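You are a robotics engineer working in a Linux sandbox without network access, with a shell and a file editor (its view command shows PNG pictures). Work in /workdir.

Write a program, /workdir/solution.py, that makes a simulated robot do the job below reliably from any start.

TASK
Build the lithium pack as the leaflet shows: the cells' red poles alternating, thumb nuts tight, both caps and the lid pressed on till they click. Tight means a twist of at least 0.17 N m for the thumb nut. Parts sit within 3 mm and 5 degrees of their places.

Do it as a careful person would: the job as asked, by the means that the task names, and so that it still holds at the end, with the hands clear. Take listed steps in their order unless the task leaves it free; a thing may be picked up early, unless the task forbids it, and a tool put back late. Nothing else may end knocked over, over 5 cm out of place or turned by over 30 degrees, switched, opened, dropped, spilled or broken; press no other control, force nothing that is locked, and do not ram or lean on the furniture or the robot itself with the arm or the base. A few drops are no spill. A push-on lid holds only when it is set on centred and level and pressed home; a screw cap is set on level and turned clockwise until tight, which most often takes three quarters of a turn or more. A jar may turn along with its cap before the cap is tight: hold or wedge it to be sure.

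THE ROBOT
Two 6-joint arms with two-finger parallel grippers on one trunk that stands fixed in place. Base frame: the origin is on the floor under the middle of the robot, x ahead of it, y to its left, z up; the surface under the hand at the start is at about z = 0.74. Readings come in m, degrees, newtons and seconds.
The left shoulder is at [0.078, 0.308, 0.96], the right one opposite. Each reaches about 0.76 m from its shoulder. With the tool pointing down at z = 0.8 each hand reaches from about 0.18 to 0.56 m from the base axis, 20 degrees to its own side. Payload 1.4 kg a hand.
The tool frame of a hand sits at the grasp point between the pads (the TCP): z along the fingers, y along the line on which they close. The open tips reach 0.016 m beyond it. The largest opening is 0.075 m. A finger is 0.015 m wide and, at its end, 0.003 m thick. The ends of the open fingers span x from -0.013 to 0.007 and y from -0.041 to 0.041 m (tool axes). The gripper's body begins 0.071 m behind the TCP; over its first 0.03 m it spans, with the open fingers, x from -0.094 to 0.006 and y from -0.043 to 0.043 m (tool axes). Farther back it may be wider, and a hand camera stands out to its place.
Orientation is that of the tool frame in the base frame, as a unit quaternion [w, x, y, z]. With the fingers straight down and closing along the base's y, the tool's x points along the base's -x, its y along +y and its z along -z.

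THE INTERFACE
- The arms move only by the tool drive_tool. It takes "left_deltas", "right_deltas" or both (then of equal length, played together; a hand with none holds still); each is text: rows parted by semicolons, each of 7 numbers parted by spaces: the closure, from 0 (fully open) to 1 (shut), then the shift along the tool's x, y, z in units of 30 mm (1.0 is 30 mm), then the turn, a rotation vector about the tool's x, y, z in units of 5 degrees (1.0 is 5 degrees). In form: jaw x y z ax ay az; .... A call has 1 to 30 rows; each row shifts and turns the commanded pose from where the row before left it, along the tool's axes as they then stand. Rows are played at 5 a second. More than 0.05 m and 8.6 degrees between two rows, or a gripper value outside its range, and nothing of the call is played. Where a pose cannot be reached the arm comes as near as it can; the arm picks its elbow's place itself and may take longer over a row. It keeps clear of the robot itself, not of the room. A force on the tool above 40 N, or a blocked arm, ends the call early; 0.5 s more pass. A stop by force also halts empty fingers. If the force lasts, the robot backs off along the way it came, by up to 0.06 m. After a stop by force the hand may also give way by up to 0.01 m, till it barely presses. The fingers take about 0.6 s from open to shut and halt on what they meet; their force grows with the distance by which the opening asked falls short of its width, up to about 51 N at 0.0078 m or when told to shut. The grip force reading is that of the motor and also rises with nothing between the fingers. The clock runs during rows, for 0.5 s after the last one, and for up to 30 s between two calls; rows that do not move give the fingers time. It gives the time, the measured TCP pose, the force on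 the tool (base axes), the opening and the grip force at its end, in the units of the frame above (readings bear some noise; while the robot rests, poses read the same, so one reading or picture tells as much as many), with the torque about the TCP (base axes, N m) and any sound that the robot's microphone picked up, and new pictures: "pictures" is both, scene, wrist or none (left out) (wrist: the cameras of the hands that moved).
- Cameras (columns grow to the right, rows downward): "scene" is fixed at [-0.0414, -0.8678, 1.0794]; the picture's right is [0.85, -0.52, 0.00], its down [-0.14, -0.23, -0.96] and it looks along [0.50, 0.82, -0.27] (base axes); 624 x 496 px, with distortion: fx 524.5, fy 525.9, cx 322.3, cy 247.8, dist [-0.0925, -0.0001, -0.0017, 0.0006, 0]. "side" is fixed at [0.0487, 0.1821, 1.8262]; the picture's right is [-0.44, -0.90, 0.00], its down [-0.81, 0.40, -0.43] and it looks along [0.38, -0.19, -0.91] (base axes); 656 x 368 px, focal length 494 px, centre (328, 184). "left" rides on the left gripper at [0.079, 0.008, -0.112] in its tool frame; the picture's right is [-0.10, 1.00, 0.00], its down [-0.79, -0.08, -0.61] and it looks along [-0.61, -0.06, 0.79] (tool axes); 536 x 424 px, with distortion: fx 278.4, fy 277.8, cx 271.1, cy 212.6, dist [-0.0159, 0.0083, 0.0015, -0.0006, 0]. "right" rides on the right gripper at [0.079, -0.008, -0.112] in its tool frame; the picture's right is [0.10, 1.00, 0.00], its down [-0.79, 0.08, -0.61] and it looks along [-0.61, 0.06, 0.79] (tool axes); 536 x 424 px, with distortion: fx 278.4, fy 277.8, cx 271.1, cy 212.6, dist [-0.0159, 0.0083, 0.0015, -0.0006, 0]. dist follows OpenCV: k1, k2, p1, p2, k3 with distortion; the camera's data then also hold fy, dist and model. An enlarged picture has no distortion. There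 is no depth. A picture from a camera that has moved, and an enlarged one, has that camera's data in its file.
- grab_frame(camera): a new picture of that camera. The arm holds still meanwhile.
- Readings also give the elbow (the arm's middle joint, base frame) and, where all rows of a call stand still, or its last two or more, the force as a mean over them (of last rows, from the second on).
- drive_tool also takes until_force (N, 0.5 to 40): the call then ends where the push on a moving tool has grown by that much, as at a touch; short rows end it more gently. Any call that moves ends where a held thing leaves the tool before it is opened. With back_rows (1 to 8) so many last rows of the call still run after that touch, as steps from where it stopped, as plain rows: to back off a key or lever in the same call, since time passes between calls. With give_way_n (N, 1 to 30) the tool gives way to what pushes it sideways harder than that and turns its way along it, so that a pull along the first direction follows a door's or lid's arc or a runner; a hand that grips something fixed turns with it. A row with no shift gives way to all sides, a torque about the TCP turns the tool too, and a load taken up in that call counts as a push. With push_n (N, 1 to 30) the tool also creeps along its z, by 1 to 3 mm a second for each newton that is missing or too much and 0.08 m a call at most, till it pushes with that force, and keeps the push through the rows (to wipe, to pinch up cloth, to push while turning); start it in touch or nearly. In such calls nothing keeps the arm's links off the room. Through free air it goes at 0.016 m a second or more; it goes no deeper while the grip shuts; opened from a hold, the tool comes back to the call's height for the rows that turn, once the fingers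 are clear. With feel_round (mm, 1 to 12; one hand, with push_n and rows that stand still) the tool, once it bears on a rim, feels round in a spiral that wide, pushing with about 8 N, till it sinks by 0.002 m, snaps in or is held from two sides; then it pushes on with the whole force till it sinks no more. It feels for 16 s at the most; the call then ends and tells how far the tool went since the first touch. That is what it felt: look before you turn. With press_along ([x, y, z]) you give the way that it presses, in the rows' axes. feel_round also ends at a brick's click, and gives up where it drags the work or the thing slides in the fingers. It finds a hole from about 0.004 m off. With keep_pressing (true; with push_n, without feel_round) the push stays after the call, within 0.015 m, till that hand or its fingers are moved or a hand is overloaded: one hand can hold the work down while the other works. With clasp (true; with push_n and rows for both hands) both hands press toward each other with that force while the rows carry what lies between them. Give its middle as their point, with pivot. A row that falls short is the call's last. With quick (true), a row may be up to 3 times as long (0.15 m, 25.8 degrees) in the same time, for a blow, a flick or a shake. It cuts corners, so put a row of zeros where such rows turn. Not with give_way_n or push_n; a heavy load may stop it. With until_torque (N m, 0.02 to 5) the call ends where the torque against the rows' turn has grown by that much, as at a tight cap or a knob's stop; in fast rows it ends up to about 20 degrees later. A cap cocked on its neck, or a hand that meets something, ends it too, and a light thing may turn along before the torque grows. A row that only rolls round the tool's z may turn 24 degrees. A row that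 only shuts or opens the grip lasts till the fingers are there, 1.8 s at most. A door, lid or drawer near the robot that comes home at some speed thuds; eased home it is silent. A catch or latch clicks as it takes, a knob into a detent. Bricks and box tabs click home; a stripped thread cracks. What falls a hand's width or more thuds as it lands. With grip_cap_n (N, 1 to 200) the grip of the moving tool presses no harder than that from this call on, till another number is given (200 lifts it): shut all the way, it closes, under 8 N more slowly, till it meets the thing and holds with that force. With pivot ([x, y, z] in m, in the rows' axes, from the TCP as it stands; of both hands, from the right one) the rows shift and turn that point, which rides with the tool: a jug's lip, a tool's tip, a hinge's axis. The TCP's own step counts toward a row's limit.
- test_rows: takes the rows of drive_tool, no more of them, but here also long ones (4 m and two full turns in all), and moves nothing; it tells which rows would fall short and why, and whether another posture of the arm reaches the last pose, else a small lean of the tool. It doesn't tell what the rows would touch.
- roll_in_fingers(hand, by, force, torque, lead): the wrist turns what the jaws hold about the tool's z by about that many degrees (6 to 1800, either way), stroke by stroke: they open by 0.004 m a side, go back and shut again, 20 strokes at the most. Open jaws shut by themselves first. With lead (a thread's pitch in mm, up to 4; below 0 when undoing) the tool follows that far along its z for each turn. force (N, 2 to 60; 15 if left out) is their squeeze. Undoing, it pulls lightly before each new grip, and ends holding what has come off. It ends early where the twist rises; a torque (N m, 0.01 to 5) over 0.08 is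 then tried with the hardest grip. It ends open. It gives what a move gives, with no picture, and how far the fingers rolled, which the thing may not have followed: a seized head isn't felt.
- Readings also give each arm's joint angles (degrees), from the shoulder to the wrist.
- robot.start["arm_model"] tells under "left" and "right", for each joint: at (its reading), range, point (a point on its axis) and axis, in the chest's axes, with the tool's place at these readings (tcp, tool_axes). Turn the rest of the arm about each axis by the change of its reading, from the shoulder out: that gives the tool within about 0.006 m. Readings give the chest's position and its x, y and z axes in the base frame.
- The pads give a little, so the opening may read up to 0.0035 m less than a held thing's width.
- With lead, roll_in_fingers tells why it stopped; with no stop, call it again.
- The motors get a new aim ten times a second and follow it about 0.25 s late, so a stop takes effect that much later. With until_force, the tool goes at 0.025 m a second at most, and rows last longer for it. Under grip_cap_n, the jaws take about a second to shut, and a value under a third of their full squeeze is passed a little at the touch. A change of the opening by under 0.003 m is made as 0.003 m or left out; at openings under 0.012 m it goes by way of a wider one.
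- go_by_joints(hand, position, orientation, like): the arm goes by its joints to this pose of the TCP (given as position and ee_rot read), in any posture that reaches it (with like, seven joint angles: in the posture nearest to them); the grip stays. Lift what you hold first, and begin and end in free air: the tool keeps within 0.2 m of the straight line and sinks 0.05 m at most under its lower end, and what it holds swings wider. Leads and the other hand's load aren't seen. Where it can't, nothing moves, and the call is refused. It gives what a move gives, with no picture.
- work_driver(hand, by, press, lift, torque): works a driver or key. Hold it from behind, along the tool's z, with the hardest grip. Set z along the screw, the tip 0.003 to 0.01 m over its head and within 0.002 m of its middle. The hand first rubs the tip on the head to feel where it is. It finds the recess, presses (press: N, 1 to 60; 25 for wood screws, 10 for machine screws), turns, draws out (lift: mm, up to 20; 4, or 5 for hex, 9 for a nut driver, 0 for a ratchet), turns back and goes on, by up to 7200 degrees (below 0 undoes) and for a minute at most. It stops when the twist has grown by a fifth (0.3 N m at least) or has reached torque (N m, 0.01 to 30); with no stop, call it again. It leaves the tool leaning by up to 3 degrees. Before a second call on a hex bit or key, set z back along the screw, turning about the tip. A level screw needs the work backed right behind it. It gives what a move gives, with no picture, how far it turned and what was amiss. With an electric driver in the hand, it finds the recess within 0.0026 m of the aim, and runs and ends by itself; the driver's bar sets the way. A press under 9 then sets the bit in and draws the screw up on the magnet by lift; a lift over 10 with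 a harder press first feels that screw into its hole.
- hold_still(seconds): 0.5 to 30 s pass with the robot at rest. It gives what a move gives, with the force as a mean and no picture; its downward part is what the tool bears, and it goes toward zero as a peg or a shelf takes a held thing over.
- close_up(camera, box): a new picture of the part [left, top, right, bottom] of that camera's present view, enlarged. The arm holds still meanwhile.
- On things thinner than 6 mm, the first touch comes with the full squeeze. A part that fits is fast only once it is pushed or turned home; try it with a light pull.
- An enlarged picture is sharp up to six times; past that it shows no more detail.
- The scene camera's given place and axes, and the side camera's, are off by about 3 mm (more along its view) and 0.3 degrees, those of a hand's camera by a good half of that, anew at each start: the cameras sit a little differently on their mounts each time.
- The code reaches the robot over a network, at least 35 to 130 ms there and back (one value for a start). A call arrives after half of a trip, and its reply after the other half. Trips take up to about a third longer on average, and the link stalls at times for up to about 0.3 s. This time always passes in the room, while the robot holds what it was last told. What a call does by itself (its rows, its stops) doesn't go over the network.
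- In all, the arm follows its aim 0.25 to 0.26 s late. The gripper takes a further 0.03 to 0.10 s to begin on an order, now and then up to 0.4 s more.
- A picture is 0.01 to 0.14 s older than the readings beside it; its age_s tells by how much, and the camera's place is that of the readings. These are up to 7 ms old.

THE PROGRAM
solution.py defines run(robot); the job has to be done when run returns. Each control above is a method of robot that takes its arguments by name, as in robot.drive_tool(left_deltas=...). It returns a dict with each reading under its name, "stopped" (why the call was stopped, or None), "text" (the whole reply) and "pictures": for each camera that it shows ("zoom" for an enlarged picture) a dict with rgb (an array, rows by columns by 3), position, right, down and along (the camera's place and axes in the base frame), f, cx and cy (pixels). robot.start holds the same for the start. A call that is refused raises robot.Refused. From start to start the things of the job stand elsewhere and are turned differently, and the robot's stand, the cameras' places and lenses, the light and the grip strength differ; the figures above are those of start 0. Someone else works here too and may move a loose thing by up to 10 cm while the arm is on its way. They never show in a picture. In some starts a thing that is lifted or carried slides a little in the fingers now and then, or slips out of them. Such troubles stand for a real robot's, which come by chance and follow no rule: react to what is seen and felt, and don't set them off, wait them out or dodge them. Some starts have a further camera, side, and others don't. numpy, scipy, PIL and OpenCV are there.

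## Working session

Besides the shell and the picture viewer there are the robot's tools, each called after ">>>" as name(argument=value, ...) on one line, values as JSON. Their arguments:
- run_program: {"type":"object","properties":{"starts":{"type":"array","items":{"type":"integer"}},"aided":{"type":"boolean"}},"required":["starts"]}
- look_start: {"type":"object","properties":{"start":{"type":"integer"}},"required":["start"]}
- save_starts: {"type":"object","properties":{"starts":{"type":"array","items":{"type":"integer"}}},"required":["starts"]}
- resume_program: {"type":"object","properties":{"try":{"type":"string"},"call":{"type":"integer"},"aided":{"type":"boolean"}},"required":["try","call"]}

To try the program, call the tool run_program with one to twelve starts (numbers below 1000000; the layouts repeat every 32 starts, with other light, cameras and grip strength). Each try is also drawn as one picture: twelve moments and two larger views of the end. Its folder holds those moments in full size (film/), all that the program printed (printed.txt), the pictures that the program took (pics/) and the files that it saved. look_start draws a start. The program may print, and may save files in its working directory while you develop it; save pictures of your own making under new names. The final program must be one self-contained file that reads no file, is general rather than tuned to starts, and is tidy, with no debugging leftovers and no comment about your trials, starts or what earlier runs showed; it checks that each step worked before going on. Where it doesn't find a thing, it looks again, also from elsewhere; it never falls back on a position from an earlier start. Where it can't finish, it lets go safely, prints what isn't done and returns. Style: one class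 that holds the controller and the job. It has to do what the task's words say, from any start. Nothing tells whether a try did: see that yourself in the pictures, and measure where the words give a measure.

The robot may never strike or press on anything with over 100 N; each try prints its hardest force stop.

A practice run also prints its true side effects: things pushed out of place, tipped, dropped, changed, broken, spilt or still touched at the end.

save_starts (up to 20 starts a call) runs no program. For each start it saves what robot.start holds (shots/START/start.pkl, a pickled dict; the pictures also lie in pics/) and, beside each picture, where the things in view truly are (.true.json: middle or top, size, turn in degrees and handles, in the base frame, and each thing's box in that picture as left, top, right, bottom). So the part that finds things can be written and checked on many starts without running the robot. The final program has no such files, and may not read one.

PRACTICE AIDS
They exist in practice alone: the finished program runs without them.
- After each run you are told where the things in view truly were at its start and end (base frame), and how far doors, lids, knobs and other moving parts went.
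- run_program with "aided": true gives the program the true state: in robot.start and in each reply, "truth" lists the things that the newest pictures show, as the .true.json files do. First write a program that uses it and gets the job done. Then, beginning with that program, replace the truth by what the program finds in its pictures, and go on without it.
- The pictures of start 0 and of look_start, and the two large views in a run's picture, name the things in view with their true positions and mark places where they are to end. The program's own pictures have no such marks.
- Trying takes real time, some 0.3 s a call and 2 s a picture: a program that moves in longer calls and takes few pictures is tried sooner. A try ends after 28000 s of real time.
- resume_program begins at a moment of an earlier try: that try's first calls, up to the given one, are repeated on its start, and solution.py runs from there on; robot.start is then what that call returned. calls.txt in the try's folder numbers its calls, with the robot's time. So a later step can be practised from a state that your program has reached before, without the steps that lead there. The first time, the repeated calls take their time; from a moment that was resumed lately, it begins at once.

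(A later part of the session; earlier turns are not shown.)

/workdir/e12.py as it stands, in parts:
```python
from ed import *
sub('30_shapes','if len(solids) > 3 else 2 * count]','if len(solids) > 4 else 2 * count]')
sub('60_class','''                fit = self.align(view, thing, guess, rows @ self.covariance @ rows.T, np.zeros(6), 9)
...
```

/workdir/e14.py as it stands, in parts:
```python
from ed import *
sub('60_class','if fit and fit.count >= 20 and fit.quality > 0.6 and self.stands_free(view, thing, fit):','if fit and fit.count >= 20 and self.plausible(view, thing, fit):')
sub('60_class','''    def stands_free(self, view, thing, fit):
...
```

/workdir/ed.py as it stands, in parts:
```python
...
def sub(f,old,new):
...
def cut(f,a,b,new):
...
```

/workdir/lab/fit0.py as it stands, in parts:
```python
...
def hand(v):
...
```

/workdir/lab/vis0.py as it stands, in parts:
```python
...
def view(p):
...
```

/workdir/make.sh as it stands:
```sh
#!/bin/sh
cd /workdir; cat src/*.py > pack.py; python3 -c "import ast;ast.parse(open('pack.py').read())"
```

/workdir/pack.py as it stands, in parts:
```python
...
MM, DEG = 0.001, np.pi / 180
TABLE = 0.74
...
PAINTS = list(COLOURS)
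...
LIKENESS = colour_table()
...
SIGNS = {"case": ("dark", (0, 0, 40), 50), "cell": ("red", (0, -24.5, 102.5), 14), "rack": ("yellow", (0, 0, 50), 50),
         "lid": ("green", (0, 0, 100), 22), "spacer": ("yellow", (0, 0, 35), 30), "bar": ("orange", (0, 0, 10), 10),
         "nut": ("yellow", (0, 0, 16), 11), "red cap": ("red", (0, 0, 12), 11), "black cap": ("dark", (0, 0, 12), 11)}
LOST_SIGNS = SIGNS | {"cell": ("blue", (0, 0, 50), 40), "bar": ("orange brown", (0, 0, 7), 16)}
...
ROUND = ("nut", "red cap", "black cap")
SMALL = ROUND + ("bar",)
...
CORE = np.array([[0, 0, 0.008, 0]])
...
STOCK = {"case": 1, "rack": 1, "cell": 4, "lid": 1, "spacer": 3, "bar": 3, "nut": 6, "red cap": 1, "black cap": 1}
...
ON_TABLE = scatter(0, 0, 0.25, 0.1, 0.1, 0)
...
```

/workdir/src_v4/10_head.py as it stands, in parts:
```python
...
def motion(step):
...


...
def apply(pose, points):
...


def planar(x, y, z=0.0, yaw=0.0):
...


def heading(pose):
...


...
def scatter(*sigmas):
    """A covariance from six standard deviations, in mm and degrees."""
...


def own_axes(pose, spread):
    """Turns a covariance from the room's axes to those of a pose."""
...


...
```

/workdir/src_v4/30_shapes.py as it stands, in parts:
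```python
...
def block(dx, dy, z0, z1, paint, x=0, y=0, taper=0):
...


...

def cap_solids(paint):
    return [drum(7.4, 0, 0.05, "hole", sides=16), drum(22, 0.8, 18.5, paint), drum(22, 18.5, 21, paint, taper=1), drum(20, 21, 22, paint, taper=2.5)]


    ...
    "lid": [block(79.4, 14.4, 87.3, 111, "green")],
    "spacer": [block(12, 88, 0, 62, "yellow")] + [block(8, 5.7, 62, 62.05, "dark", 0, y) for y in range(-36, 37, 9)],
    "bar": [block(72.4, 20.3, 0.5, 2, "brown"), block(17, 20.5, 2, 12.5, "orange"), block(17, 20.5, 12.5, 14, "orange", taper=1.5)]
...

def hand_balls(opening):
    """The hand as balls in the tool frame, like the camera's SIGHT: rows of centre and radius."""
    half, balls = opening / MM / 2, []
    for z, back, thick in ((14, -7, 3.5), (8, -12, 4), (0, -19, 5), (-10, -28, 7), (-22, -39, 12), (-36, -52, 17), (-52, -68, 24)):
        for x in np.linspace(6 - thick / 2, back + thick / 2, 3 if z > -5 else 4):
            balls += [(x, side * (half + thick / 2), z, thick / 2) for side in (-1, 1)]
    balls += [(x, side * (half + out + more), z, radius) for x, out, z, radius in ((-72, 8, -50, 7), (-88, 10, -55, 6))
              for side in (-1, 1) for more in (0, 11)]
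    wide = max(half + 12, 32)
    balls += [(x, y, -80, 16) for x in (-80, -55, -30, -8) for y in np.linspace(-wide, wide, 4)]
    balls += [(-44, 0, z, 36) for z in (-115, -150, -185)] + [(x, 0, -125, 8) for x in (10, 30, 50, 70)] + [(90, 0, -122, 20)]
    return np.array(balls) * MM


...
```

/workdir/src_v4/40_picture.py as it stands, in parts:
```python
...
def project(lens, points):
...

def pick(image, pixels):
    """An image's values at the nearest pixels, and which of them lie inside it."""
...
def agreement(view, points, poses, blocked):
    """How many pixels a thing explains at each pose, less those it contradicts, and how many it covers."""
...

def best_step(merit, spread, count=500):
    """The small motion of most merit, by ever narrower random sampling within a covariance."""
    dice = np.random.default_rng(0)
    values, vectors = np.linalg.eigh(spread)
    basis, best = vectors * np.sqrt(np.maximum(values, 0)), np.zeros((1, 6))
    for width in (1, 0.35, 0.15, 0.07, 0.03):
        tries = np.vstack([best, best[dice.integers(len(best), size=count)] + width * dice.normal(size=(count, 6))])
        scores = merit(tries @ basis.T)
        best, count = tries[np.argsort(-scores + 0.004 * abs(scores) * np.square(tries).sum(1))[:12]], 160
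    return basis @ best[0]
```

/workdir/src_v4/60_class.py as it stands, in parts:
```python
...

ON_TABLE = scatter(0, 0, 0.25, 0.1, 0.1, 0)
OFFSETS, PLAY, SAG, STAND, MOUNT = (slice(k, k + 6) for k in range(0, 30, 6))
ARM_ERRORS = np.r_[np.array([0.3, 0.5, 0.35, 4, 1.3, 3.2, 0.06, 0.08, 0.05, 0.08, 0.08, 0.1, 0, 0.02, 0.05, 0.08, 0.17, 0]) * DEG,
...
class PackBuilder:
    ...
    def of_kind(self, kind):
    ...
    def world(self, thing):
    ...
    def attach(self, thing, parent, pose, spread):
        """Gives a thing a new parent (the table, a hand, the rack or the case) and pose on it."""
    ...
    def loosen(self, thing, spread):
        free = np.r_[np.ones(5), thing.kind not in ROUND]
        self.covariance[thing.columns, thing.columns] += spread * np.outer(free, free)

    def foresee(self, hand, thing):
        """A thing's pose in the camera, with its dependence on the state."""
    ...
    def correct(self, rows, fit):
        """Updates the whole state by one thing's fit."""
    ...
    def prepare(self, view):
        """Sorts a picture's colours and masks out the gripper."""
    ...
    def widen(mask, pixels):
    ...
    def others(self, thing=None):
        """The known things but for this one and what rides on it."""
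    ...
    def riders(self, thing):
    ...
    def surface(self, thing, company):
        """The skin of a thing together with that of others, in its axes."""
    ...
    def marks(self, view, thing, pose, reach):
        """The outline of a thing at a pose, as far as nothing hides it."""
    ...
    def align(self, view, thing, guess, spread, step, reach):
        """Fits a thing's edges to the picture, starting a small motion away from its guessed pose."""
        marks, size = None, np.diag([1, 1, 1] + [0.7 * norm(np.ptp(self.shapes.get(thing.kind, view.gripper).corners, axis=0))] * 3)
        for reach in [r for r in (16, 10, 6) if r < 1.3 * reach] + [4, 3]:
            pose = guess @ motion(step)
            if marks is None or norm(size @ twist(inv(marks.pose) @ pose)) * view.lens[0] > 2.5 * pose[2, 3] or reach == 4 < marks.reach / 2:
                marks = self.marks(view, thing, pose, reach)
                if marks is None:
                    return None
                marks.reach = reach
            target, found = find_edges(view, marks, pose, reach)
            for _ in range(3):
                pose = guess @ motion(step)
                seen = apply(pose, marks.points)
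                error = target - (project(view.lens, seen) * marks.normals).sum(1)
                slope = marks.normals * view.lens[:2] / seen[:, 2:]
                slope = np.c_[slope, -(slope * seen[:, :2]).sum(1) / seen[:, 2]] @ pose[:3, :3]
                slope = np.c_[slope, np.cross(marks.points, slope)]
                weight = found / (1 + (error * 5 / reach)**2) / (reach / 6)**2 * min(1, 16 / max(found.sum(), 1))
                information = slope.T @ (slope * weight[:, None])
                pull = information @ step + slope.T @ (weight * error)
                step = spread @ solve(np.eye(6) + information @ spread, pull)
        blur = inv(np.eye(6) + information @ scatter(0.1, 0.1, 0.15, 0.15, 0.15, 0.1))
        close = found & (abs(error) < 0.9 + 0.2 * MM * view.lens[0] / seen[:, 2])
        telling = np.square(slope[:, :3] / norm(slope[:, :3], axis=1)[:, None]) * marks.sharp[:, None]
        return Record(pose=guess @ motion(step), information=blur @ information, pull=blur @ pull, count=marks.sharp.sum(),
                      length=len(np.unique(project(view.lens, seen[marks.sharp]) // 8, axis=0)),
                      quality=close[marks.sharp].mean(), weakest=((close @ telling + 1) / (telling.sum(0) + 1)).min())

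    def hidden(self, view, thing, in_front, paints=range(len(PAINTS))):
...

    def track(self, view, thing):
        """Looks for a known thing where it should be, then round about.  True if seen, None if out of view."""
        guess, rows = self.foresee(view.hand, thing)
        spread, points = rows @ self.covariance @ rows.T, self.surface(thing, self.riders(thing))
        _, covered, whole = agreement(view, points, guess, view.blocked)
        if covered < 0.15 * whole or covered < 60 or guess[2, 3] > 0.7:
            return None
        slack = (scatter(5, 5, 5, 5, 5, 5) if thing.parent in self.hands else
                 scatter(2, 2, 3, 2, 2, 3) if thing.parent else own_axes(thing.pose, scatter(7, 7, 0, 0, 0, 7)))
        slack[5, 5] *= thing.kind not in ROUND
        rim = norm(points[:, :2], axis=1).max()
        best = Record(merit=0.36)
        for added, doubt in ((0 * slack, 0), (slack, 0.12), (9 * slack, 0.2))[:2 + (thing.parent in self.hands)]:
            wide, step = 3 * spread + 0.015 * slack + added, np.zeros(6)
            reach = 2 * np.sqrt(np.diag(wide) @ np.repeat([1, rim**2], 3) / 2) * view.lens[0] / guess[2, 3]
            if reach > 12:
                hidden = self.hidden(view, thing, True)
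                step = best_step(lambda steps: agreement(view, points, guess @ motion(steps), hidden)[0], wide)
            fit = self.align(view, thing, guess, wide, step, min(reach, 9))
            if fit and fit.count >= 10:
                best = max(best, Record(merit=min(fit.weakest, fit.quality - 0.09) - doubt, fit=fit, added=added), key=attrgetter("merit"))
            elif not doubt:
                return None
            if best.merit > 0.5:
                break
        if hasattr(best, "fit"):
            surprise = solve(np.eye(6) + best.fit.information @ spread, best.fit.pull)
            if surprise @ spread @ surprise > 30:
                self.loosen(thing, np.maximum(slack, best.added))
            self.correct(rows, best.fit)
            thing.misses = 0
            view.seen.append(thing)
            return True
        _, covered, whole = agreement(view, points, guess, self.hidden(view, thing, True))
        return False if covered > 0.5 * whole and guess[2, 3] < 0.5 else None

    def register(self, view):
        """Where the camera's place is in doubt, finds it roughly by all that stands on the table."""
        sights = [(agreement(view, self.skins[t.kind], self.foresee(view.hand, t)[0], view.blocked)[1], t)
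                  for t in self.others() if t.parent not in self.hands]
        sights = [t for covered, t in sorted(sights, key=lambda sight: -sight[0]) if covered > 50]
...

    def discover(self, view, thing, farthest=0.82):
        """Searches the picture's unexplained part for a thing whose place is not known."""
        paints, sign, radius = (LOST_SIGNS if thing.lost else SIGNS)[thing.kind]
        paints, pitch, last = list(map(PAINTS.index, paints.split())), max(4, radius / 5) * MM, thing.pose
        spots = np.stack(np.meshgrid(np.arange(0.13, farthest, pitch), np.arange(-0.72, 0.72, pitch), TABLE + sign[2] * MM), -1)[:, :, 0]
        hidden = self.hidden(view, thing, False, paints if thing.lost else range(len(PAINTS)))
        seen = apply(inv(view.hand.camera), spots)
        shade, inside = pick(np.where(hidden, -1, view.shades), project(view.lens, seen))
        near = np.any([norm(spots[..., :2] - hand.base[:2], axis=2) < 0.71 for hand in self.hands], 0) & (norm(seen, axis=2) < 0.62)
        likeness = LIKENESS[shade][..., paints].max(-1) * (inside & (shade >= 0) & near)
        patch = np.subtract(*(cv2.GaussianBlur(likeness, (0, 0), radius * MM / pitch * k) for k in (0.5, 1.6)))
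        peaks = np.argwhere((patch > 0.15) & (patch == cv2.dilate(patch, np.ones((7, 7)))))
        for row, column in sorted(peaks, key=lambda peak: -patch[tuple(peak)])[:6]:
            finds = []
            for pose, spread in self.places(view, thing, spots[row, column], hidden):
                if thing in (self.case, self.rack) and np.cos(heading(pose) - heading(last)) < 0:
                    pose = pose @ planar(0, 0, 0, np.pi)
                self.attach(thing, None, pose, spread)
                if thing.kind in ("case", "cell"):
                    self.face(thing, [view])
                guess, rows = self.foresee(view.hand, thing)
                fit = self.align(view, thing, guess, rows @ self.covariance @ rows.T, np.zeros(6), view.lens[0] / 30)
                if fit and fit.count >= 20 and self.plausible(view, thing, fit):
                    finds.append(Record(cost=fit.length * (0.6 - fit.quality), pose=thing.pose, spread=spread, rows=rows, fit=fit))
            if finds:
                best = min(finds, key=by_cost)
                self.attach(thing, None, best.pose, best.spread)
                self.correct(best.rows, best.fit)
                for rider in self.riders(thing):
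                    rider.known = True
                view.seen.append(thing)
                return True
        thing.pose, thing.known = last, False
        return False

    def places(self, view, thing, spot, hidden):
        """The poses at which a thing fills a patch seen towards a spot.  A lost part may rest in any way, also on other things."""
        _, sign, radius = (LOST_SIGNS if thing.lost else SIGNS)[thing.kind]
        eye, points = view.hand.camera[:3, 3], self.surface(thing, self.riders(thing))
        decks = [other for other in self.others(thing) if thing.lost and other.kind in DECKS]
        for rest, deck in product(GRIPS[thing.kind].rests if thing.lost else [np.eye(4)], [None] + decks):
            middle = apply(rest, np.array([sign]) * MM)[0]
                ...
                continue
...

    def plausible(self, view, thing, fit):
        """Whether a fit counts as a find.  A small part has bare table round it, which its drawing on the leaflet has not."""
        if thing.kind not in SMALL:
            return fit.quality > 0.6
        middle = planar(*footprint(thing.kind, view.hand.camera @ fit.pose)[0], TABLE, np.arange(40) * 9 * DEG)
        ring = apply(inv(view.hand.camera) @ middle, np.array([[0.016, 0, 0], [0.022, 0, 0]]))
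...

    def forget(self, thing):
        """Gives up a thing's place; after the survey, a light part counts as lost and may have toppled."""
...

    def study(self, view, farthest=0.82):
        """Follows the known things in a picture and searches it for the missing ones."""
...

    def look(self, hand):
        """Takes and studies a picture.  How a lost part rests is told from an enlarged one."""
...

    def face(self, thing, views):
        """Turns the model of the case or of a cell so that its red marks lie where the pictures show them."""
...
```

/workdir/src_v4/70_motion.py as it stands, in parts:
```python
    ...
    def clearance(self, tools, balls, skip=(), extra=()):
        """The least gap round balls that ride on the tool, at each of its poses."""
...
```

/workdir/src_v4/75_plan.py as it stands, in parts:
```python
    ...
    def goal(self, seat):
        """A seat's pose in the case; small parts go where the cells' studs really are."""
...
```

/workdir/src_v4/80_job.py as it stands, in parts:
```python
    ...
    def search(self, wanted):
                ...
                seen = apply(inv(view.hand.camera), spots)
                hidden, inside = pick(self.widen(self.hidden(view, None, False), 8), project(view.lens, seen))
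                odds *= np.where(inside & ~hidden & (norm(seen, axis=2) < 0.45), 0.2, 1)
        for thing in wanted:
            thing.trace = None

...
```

```bash
cd /workdir && cat ed.py
cat > e18.py <<'E'
from ed import *
sub('30_shapes','''def cap_solids(paint):''','''def spacer_solids():
    """Only the outer vents have edges, lest a fit settle one vent off."""
    vents = [block(8, 5.7, 62, 62.05, "dark", 0, y) for y in range(-36, 37, 9)]
    for vent in vents[1:-1]:
        vent.edges = vent.edges[:0]
    return [block(12, 88, 0, 62, "yellow")] + vents


def cap_solids(paint):''')
sub('30_shapes','''[block(12, 88, 0, 62, "yellow")] + [block(8, 5.7, 62, 62.05, "dark", 0, y) for y in range(-36, 37, 9)],''','spacer_solids(),')
sub('60_class','''for reach in [r for r in (16, 10, 6) if r < 1.3 * reach] + [4, 3]:''','''for reach in [r for r in (36, 24, 16, 10, 6) if r < 1.3 * reach] + [4, 3]:''')
sub('60_class','''        blur = inv(np.eye(6) + information @ scatter(0.1, 0.1, 0.15, 0.15, 0.15, 0.1))
''','')
sub('60_class','''        return Record(pose=guess @ motion(step), information=blur @ information, pull=blur @ pull, count=marks.sharp.sum(),
                      length=len(np.unique(project(view.lens, seen[marks.sharp]) // 8, axis=0)),
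                      quality=close[marks.sharp].mean(), weakest=((close @ telling + 1) / (telling.sum(0) + 1)).min())
''','''        fit = Record(pose=guess @ motion(step), information=information, pull=pull, count=marks.sharp.sum(),
                     length=len(np.unique(project(view.lens, seen[marks.sharp]) // 8, axis=0)),
                     quality=close[marks.sharp].mean(), weakest=((close @ telling + 1) / (telling.sum(0) + 1)).min())
        return blurred(fit, scatter(0.1, 0.1, 0.15, 0.15, 0.15, 0.1))
''')
sub('40_picture','''def best_step(''','''def blurred(fit, spread):
    """A fit whose own error has a further covariance."""
    blur = inv(np.eye(6) + fit.information @ spread)
    return Record(**vars(fit) | {"information": blur @ fit.information, "pull": blur @ fit.pull})


def best_step(''')
cut('60_class','    def track(self','    def discover(self','''    def track(self, view, thing):
        """Looks for a known thing where it should be, then round about.  True if seen, None if out of view."""
        guess, rows = self.foresee(view.hand, thing)
        spread, points = rows @ self.covariance @ rows.T, self.surface(thing, self.riders(thing))
        _, covered, whole = agreement(view, points, guess, view.blocked)
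        if covered < 0.15 * whole or covered < 60 or guess[2, 3] > 0.7:
            return None
        held, fixed = thing.parent in self.hands, any(seat.part is thing and seat.done for seat in self.seats)
        slack = own_axes(self.world(thing), SLIDE if held else JOG if thing.parent else PUSH)
        rim, best = norm(points[:, :2], axis=1).max(), Record(merit=0.36)
        for added, doubt in ((0 * slack, 0), (slack, 0.12), (9 * slack, 0.2))[:2 + held - fixed]:
            wide, step = 3 * spread + free_motions(thing.kind, 0.01 * slack + MISFIT + added), np.zeros(6)
            reach = 2 * np.sqrt(np.diag(wide) @ np.repeat([1, rim**2], 3) / 2) * view.lens[0] / guess[2, 3]
            if reach > 12:
                hidden = self.hidden(view, thing, True)
                step = best_step(lambda steps: agreement(view, points, guess @ motion(steps), hidden)[0], wide)
            fit = self.align(view, thing, guess, wide, step, min(reach, 9))
            if fit and fit.count >= 10:
                best = max(best, Record(merit=min(fit.weakest, fit.quality - 0.09) - doubt, fit=fit, added=added), key=attrgetter("merit"))
            elif not doubt:
                return None
            if best.merit > 0.5:
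                break
        if not hasattr(best, "fit"):
            _, covered, whole = agreement(view, points, guess, self.hidden(view, thing, True))
            return False if covered > 0.5 * whole and guess[2, 3] < 0.5 else None
        surprise = solve(np.eye(6) + best.fit.information @ spread, best.fit.pull)
        if surprise @ spread @ surprise > 30:
            self.loosen(thing, np.maximum(slack, best.added))
        elif held and thing.kind in ROUND:
            depth = np.r_[0.04 * inv(guess)[:3, 3], 0, 0, 0]
            best.fit = blurred(best.fit, np.outer(depth, depth) + scatter(0, 0, 0, 4, 4, 0))
        self.correct(rows, best.fit)
        view.seen.append(thing)
        return True

    def register(self, view, things):
        """Where the camera's place among some things is in doubt, finds it roughly by all of them."""
        sights = [(agreement(view, self.skins[t.kind], self.foresee(view.hand, t)[0], view.blocked)[1], t) for t in things]
        sights = [t for covered, t in sorted(sights, key=lambda sight: -sight[0]) if covered > 50]
        if len(sights) > 1:
            guess, rows = self.foresee(view.hand, sights[0])
            spread, points = rows @ self.covariance @ rows.T, self.surface(sights[0], sights[1:])
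            if np.trace(spread[:3, :3]) > (5 * MM)**2:
                step = best_step(lambda steps: agreement(view, points, guess @ motion(steps), view.blocked)[0], 2 * spread, 700)
                information = inv(scatter(4, 4, 4, 1.5, 1.5, 1.5))
                self.correct(rows, Record(information=information, pull=information @ step))

    def track_fingers(self, view):
        """The open fingers show how the camera sits on the hand."""
        fingers = Record(name="fingers", kind="fingers", parent=view.hand, pose=np.eye(4), columns=None)
        guess, rows = self.foresee(view.hand, fingers)
        fit = self.align(view, fingers, guess, 3 * rows @ self.covariance @ rows.T, np.zeros(6), 9)
        if fit and fit.quality > 0.5:
            self.correct(rows, blurred(fit, scatter(0.8, 0.8, 0.8, 1, 1, 1)))

''')
sub('60_class','''        free = np.r_[np.ones(5), thing.kind not in ROUND]
        self.covariance[thing.columns, thing.columns] += spread * np.outer(free, free)
''','''        self.covariance[thing.columns, thing.columns] += free_motions(thing.kind, spread)
''')
sub('30_shapes','''def hand_balls(''','''def free_motions(kind, spread):
    """A covariance without a round kind's turn about its own axis, which makes no difference."""
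    free = np.r_[np.ones(5), kind not in ROUND]
    return spread * np.outer(free, free)


def hand_balls(''')
sub('60_class','''ON_TABLE = scatter(0, 0, 0.25, 0.1, 0.1, 0)
''','''ON_TABLE, MISFIT = scatter(0, 0, 0.25, 0.1, 0.1, 0), scatter(0.3, 0.3, 0.6, 0.25, 0.25, 0.25)
# How a thing may have moved unseen: in the fingers, on another thing, on the table.
SLIDE, JOG, PUSH = scatter(3, 3, 5, 4, 4, 4), scatter(2, 2, 3, 2, 2, 3), scatter(7, 7, 0, 0, 0, 7)
''')
sub('60_class','''self.loosen(thing, np.maximum(slack, best.added))''','''self.loosen(thing, best.added if best.added.any() else slack)''')
cut('60_class','    def study(self','    def look(self','''    def evidence(self, view, thing, missed):
        """By how many those seen of a thing and its riders outnumber those that should show and do not."""
        return sum((t in view.seen) - (t in missed) for t in [thing] + self.riders(thing))

    def study(self, view, farthest=0.82):
        """Follows the known things in a picture and searches it for the missing ones."""
        self.prepare(view)
        self.register(view, [thing for thing in self.others() if thing.parent not in self.hands])
        for thing in self.others():
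            if thing.kind in SMALL and not thing.parent and self.clearance(thing.pose[None], CORE, [thing])[0] < -0.004:
                self.forget(thing)
        missed = [thing for thing in self.others()[::-1] if self.track(view, thing) is False]
        if self.case.known and self.evidence(view, self.case, missed) < -1:
            pack = [self.case] + self.riders(self.case)
            self.loosen(self.case, 3 * PUSH)
            self.register(view, pack)
            view.seen = [thing for thing in view.seen if thing not in pack]
            missed = [thing for thing in missed if thing not in pack] + [thing for thing in pack if self.track(view, thing) is False]
        for thing in self.others():
            evidence = self.evidence(view, thing, missed)
            thing.misses = 0 if evidence > 0 else thing.misses + (evidence < 0)
            if thing.misses > 1 and not thing.parent and (thing is not self.rack or self.riders(thing)):
                self.forget(thing)
        for kind in STOCK:
            for thing in sorted(self.of_kind(kind), key=attrgetter("lost"), reverse=True):
                if not thing.known and not thing.parent and not self.discover(view, thing, farthest) and not self.find_seated(view, thing):
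                    break
        return view

''')
cut('60_class','    def discover(self','    def places(self','''    def discover(self, view, thing, farthest=0.82):
        """Searches the picture's unexplained part for a thing whose place is not known."""
        paints, sign, radius = (LOST_SIGNS if thing.lost else SIGNS)[thing.kind]
        paints, pitch, last = list(map(PAINTS.index, paints.split())), max(4, radius / 5) * MM, thing.pose
        nearest = 0.13 if self.table is None else self.table[0, 0] - 0.03
        spots = np.stack(np.meshgrid(np.arange(nearest, farthest, pitch), np.arange(-0.72, 0.72, pitch), TABLE + sign[2] * MM), -1)[:, :, 0]
        hidden = self.hidden(view, thing, False, paints if thing.lost else range(len(PAINTS)))
        seen = apply(inv(view.hand.camera), spots)
        shade, inside = pick(np.where(hidden, -1, view.shades), project(view.lens, seen))
        near = np.any([norm(spots[..., :2] - hand.base[:2], axis=2) < 0.74 for hand in self.hands], 0) & (norm(seen, axis=2) < 0.62)
        likeness = LIKENESS[shade][..., paints].max(-1) * (inside & (shade >= 0) & near)
        patch = np.subtract(*(cv2.GaussianBlur(likeness, (0, 0), radius * MM / pitch * k) for k in (0.5, 1.6)))
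        peaks = np.argwhere((patch > 0.15) & (patch == cv2.dilate(patch, np.ones((7, 7)))))
        for row, column in sorted(peaks, key=lambda peak: -patch[tuple(peak)])[:6]:
            finds, places = [], list(self.places(view, thing, spots[row, column], hidden))
            for pose, spread in places + [(last, 4 * PUSH + ON_TABLE)] * (thing is self.case and thing.trace is not None):
                if thing in (self.case, self.rack) and np.cos(heading(pose) - heading(last)) < 0:
                    pose = pose @ planar(0, 0, 0, np.pi)
                self.attach(thing, None, pose, spread)
                if thing.kind in ("case", "cell") and not self.riders(thing):
                    self.face(thing, [view])
                guess, rows = self.foresee(view.hand, thing)
                reach = view.lens[0] / (9 if thing is self.case else 30)
                fit = self.align(view, thing, guess, rows @ self.covariance @ rows.T, np.zeros(6), reach)
                if fit and fit.count >= 20 and self.plausible(view, thing, fit):
                    finds.append(Record(cost=fit.length * (0.6 - fit.quality), pose=thing.pose, spread=spread, rows=rows, fit=fit))
            if finds:
                best = min(finds, key=by_cost)
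                self.attach(thing, None, best.pose, best.spread)
                self.correct(best.rows, best.fit)
                for rider in self.riders(thing):
                    rider.known = True
                view.seen.append(thing)
                return True
        thing.pose, thing.known = last, False
        return False

    def find_seated(self, view, thing):
        """A lost part may have dropped into the seat that is being filled."""
        seat, last = min(self.seats, key=attrgetter("done")), thing.pose
        if thing.lost and seat.kind == thing.kind and not seat.part and self.case.known:
            self.attach(thing, self.case, self.goal(seat), JOG / 2)
            guess, rows = self.foresee(view.hand, thing)
            fit = self.align(view, thing, guess, rows @ self.covariance @ rows.T, np.zeros(6), 6)
            if fit and fit.count >= 20 and min(fit.quality, fit.weakest + 0.1) > 0.75:
                self.correct(rows, fit)
                seat.part, thing.lost = thing, False
                return True
            thing.pose, thing.parent, thing.known = last, None, False
        return False

''')
sub('60_class','''            return fit.quality > 0.6
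''','''            return fit.quality > 0.6 and fit.weakest > 0.4
''')
sub('80_job','''                hidden, inside = pick(self.widen(self.hidden(view, None, False), 8), project(view.lens, seen))
                odds *= np.where(inside & ~hidden & (norm(seen, axis=2) < 0.45), 0.2, 1)
''','''                shade, inside = pick(np.where(self.widen(self.hidden(view, None, False), 8), -1, view.shades), project(view.lens, seen))
                odds *= np.where(inside & (shade >= 0) & (norm(seen, axis=2) < 0.45), 0.6 - 0.4 * LIKENESS[shade, 0], 1)
''')
E
python3 e18.py && ./make.sh && python3 t67.py && python3 t63.py 035_start18 44 161 163 173 189 | grep "spacer 9\|case 0" | cut -c1-150
```

```text
"""tiny edit helper: sub(file, old, new); cut(file, first, last_exclusive, new)"""
def sub(f,old,new):
    p=f'/workdir/src/{f}.py'; s=open(p).read(); assert s.count(old)==1,(f,old,s.count(old)); open(p,'w').write(s.replace(old,new))
def cut(f,a,b,new):
    p=f'/workdir/src/{f}.py'; s=open(p).read(); assert s.count(a)==1,(f,a,s.count(a)); i=s.index(a); j=s.index(b,i+1) if b else len(s)
    open(p,'w').write(s[:i]+new+s[j:])
45 False [389. 156. 740.] [m0.49 c0.83 [0.4 0.2]] (n184 q0.13 w0.11) (n254 q0.56 w0.19) [m-0.24 c0.01 [ 0.7 -0.2]] (n254 q0.56 w0.19)
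48 True [390. 155. 740.] [m0.46 c0.97 [0.4 0.1]] (n134 q0.52 w0.26) (n137 q0.99 w0.97)
51 True [390. 155. 740.] [m0.36 c0.96 [0.3 0.2]] (n282 q0.19 w0.11) (n153 q0.73 w0.68)
54 True [390. 155. 740.] [m0.48 c0.14 [0.4 0.2]] (n54 q1.00 w1.00)
57 True [389. 154. 740.] [m0.35 c0.66 [0.4 0.1]] (n275 q0.14 w0.12) (n310 q0.94 w0.92)
60 False [389. 156. 740.] [m0.35 c0.83 [0.3 0. ]] (n195 q0.15 w0.04) (n59 q0.42 w0.11) [m0.22 c0.89 [ 0.3 -0. ]] (n121 q0.40 w0.24) (n59 q0.42 w0.11) [m0.21 c0.52 [0.3 0.1]] (n59 q0.42 w0.11)
82 True [389. 154. 740.] [m0.43 c0.68 [0.4 0.1]] (n105 q0.18 w0.15) (n66 q1.00 w1.00)
105 True [390. 154. 740.] [m0.39 c0.88 [0.3 0.2]] (n79 q0.19 w0.13) (n62 q0.98 w0.97)
138 True [389. 154. 740.] [m0.49 c0.58 [0.4 0.1]] (n353 q0.93 w0.80)
44 case 0 reach 9 step [-5.7 -4.2  0.   0.2  0.2  2.1] (371, 0.82, 0.79) [ 0.6  0.2 -0.8  0.   0.1  0.1]
['nut 17', 'cell 5', 'cell 4', 'case 0']
161 spacer 9 reach 5 step [0. 0. 0. 0. 0. 0.] (88, 0.81, 0.77) [-0.3 -0.8  0.  -0.3  0.5  0.2]
['spacer 9', 'spacer 8', 'rack 1']
163 spacer 9 reach 4 step [0. 0. 0. 0. 0. 0.] (88, 0.65, 0.28) [ 0.5  1.   0.5 -0.  -0.1 -0.2]
163 spacer 9 reach 9 step [-0.5  6.1  5.5 -4.  -1.6 -6.1] (107, 0.86, 0.67) [ 0.5  1.1  1.4 -3.6  0.4 -0.3]
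163 case 0 reach 4 step [0. 0. 0. 0. 0. 0.] (331, 0.56, 0.4) [-0.4 -0.1 -0.8 -0.2  0.  -0. ]
163 case 0 reach 9 step [-3.1  4.9 -0.1 -0.1 -0.  -2.9] (331, 0.72, 0.64) [-1.1 -0.5 -0.9 -0.1  0.  -0.1]
['red cap 19', 'nut 18', 'nut 17', 'bar 10', 'spacer 9', 'spacer 8', 'spacer 7', 'cell 5', 'cell 2', 'rack 1', 'case 0']
173 spacer 9 reach 7 step [0. 0. 0. 0. 0. 0.] (97, 0.63, 0.54) [ 0.5 -1.   0.5 -0.2  0.4 -0. ]
173 case 0 reach 5 step [0. 0. 0. 0. 0. 0.] (591, 0.7, 0.58) [-0.   0.3 -0.2 -0.2  0.1 -0.1]
['nut 18', 'nut 17', 'bar 10', 'spacer 9', 'spacer 7', 'cell 5', 'cell 2', 'rack 1', 'case 0']
189 spacer 9 reach 8 step [0. 0. 0. 0. 0. 0.] (94, 0.62, 0.59) [ 0.6 -2.2  1.2  0.1  0.3  0.2]
189 case 0 reach 4 step [0. 0. 0. 0. 0. 0.] (502, 0.73, 0.55) [-0.2  0.1 -0.1  0.1  0.1 -0. ]
['nut 18', 'nut 17', 'bar 10', 'spacer 9', 'spacer 7', 'cell 2', 'case 0']
```

```bash
cd /workdir && ls && wc -l src/*.py
```

```text
__pycache__
chaos.py
dev.py
dev_solution.py
devrun.py
e1.py
e10.py
e11.py
e12.py
e13.py
e14.py
e15.py
e16.py
e17.py
e18.py
e2.py
e3.py
e4.py
ed.py
ev.py
kin.py
lab
lg.sh
make.sh
mont.py
off.py
pack.py
pack_v1.py
pics
runs
shots
sl.sh
solution.py
src
src_v1
src_v2
src_v3
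src_v4
st.py
start0
t1.py
t10.py
t11.py
t12.py
t13.py
t14.py
t2.py
t20.py
t21.py
t22.py
t23.py
t3.py
t30.py
t31.py
t32.py
t33.py
t34.py
t35.py
t36.py
t37.py
t38.py
t39.py
t4.py
t40.py
t41.py
t42.py
t43.py
t44.py
t45.py
t46.py
t47.py
t48.py
t49.py
t5.py
t50.py
t51.py
t52.py
t53.py
t54.py
t55.py
t56.py
t57.py
t6.py
t60.py
t61.py
t62.py
t63.py
t64.py
t65.py
t66.py
t67.py
t7.py
t8.py
t9.py
tmp
top.py
   136 src/10_head.py
    42 src/20_colour.py
   194 src/30_shapes.py
    95 src/35_job.py
   128 src/40_picture.py
   520 src/60_class.py
   179 src/70_motion.py
   226 src/75_plan.py
   398 src/80_job.py
     3 src/90_run.py
  1921 total
```

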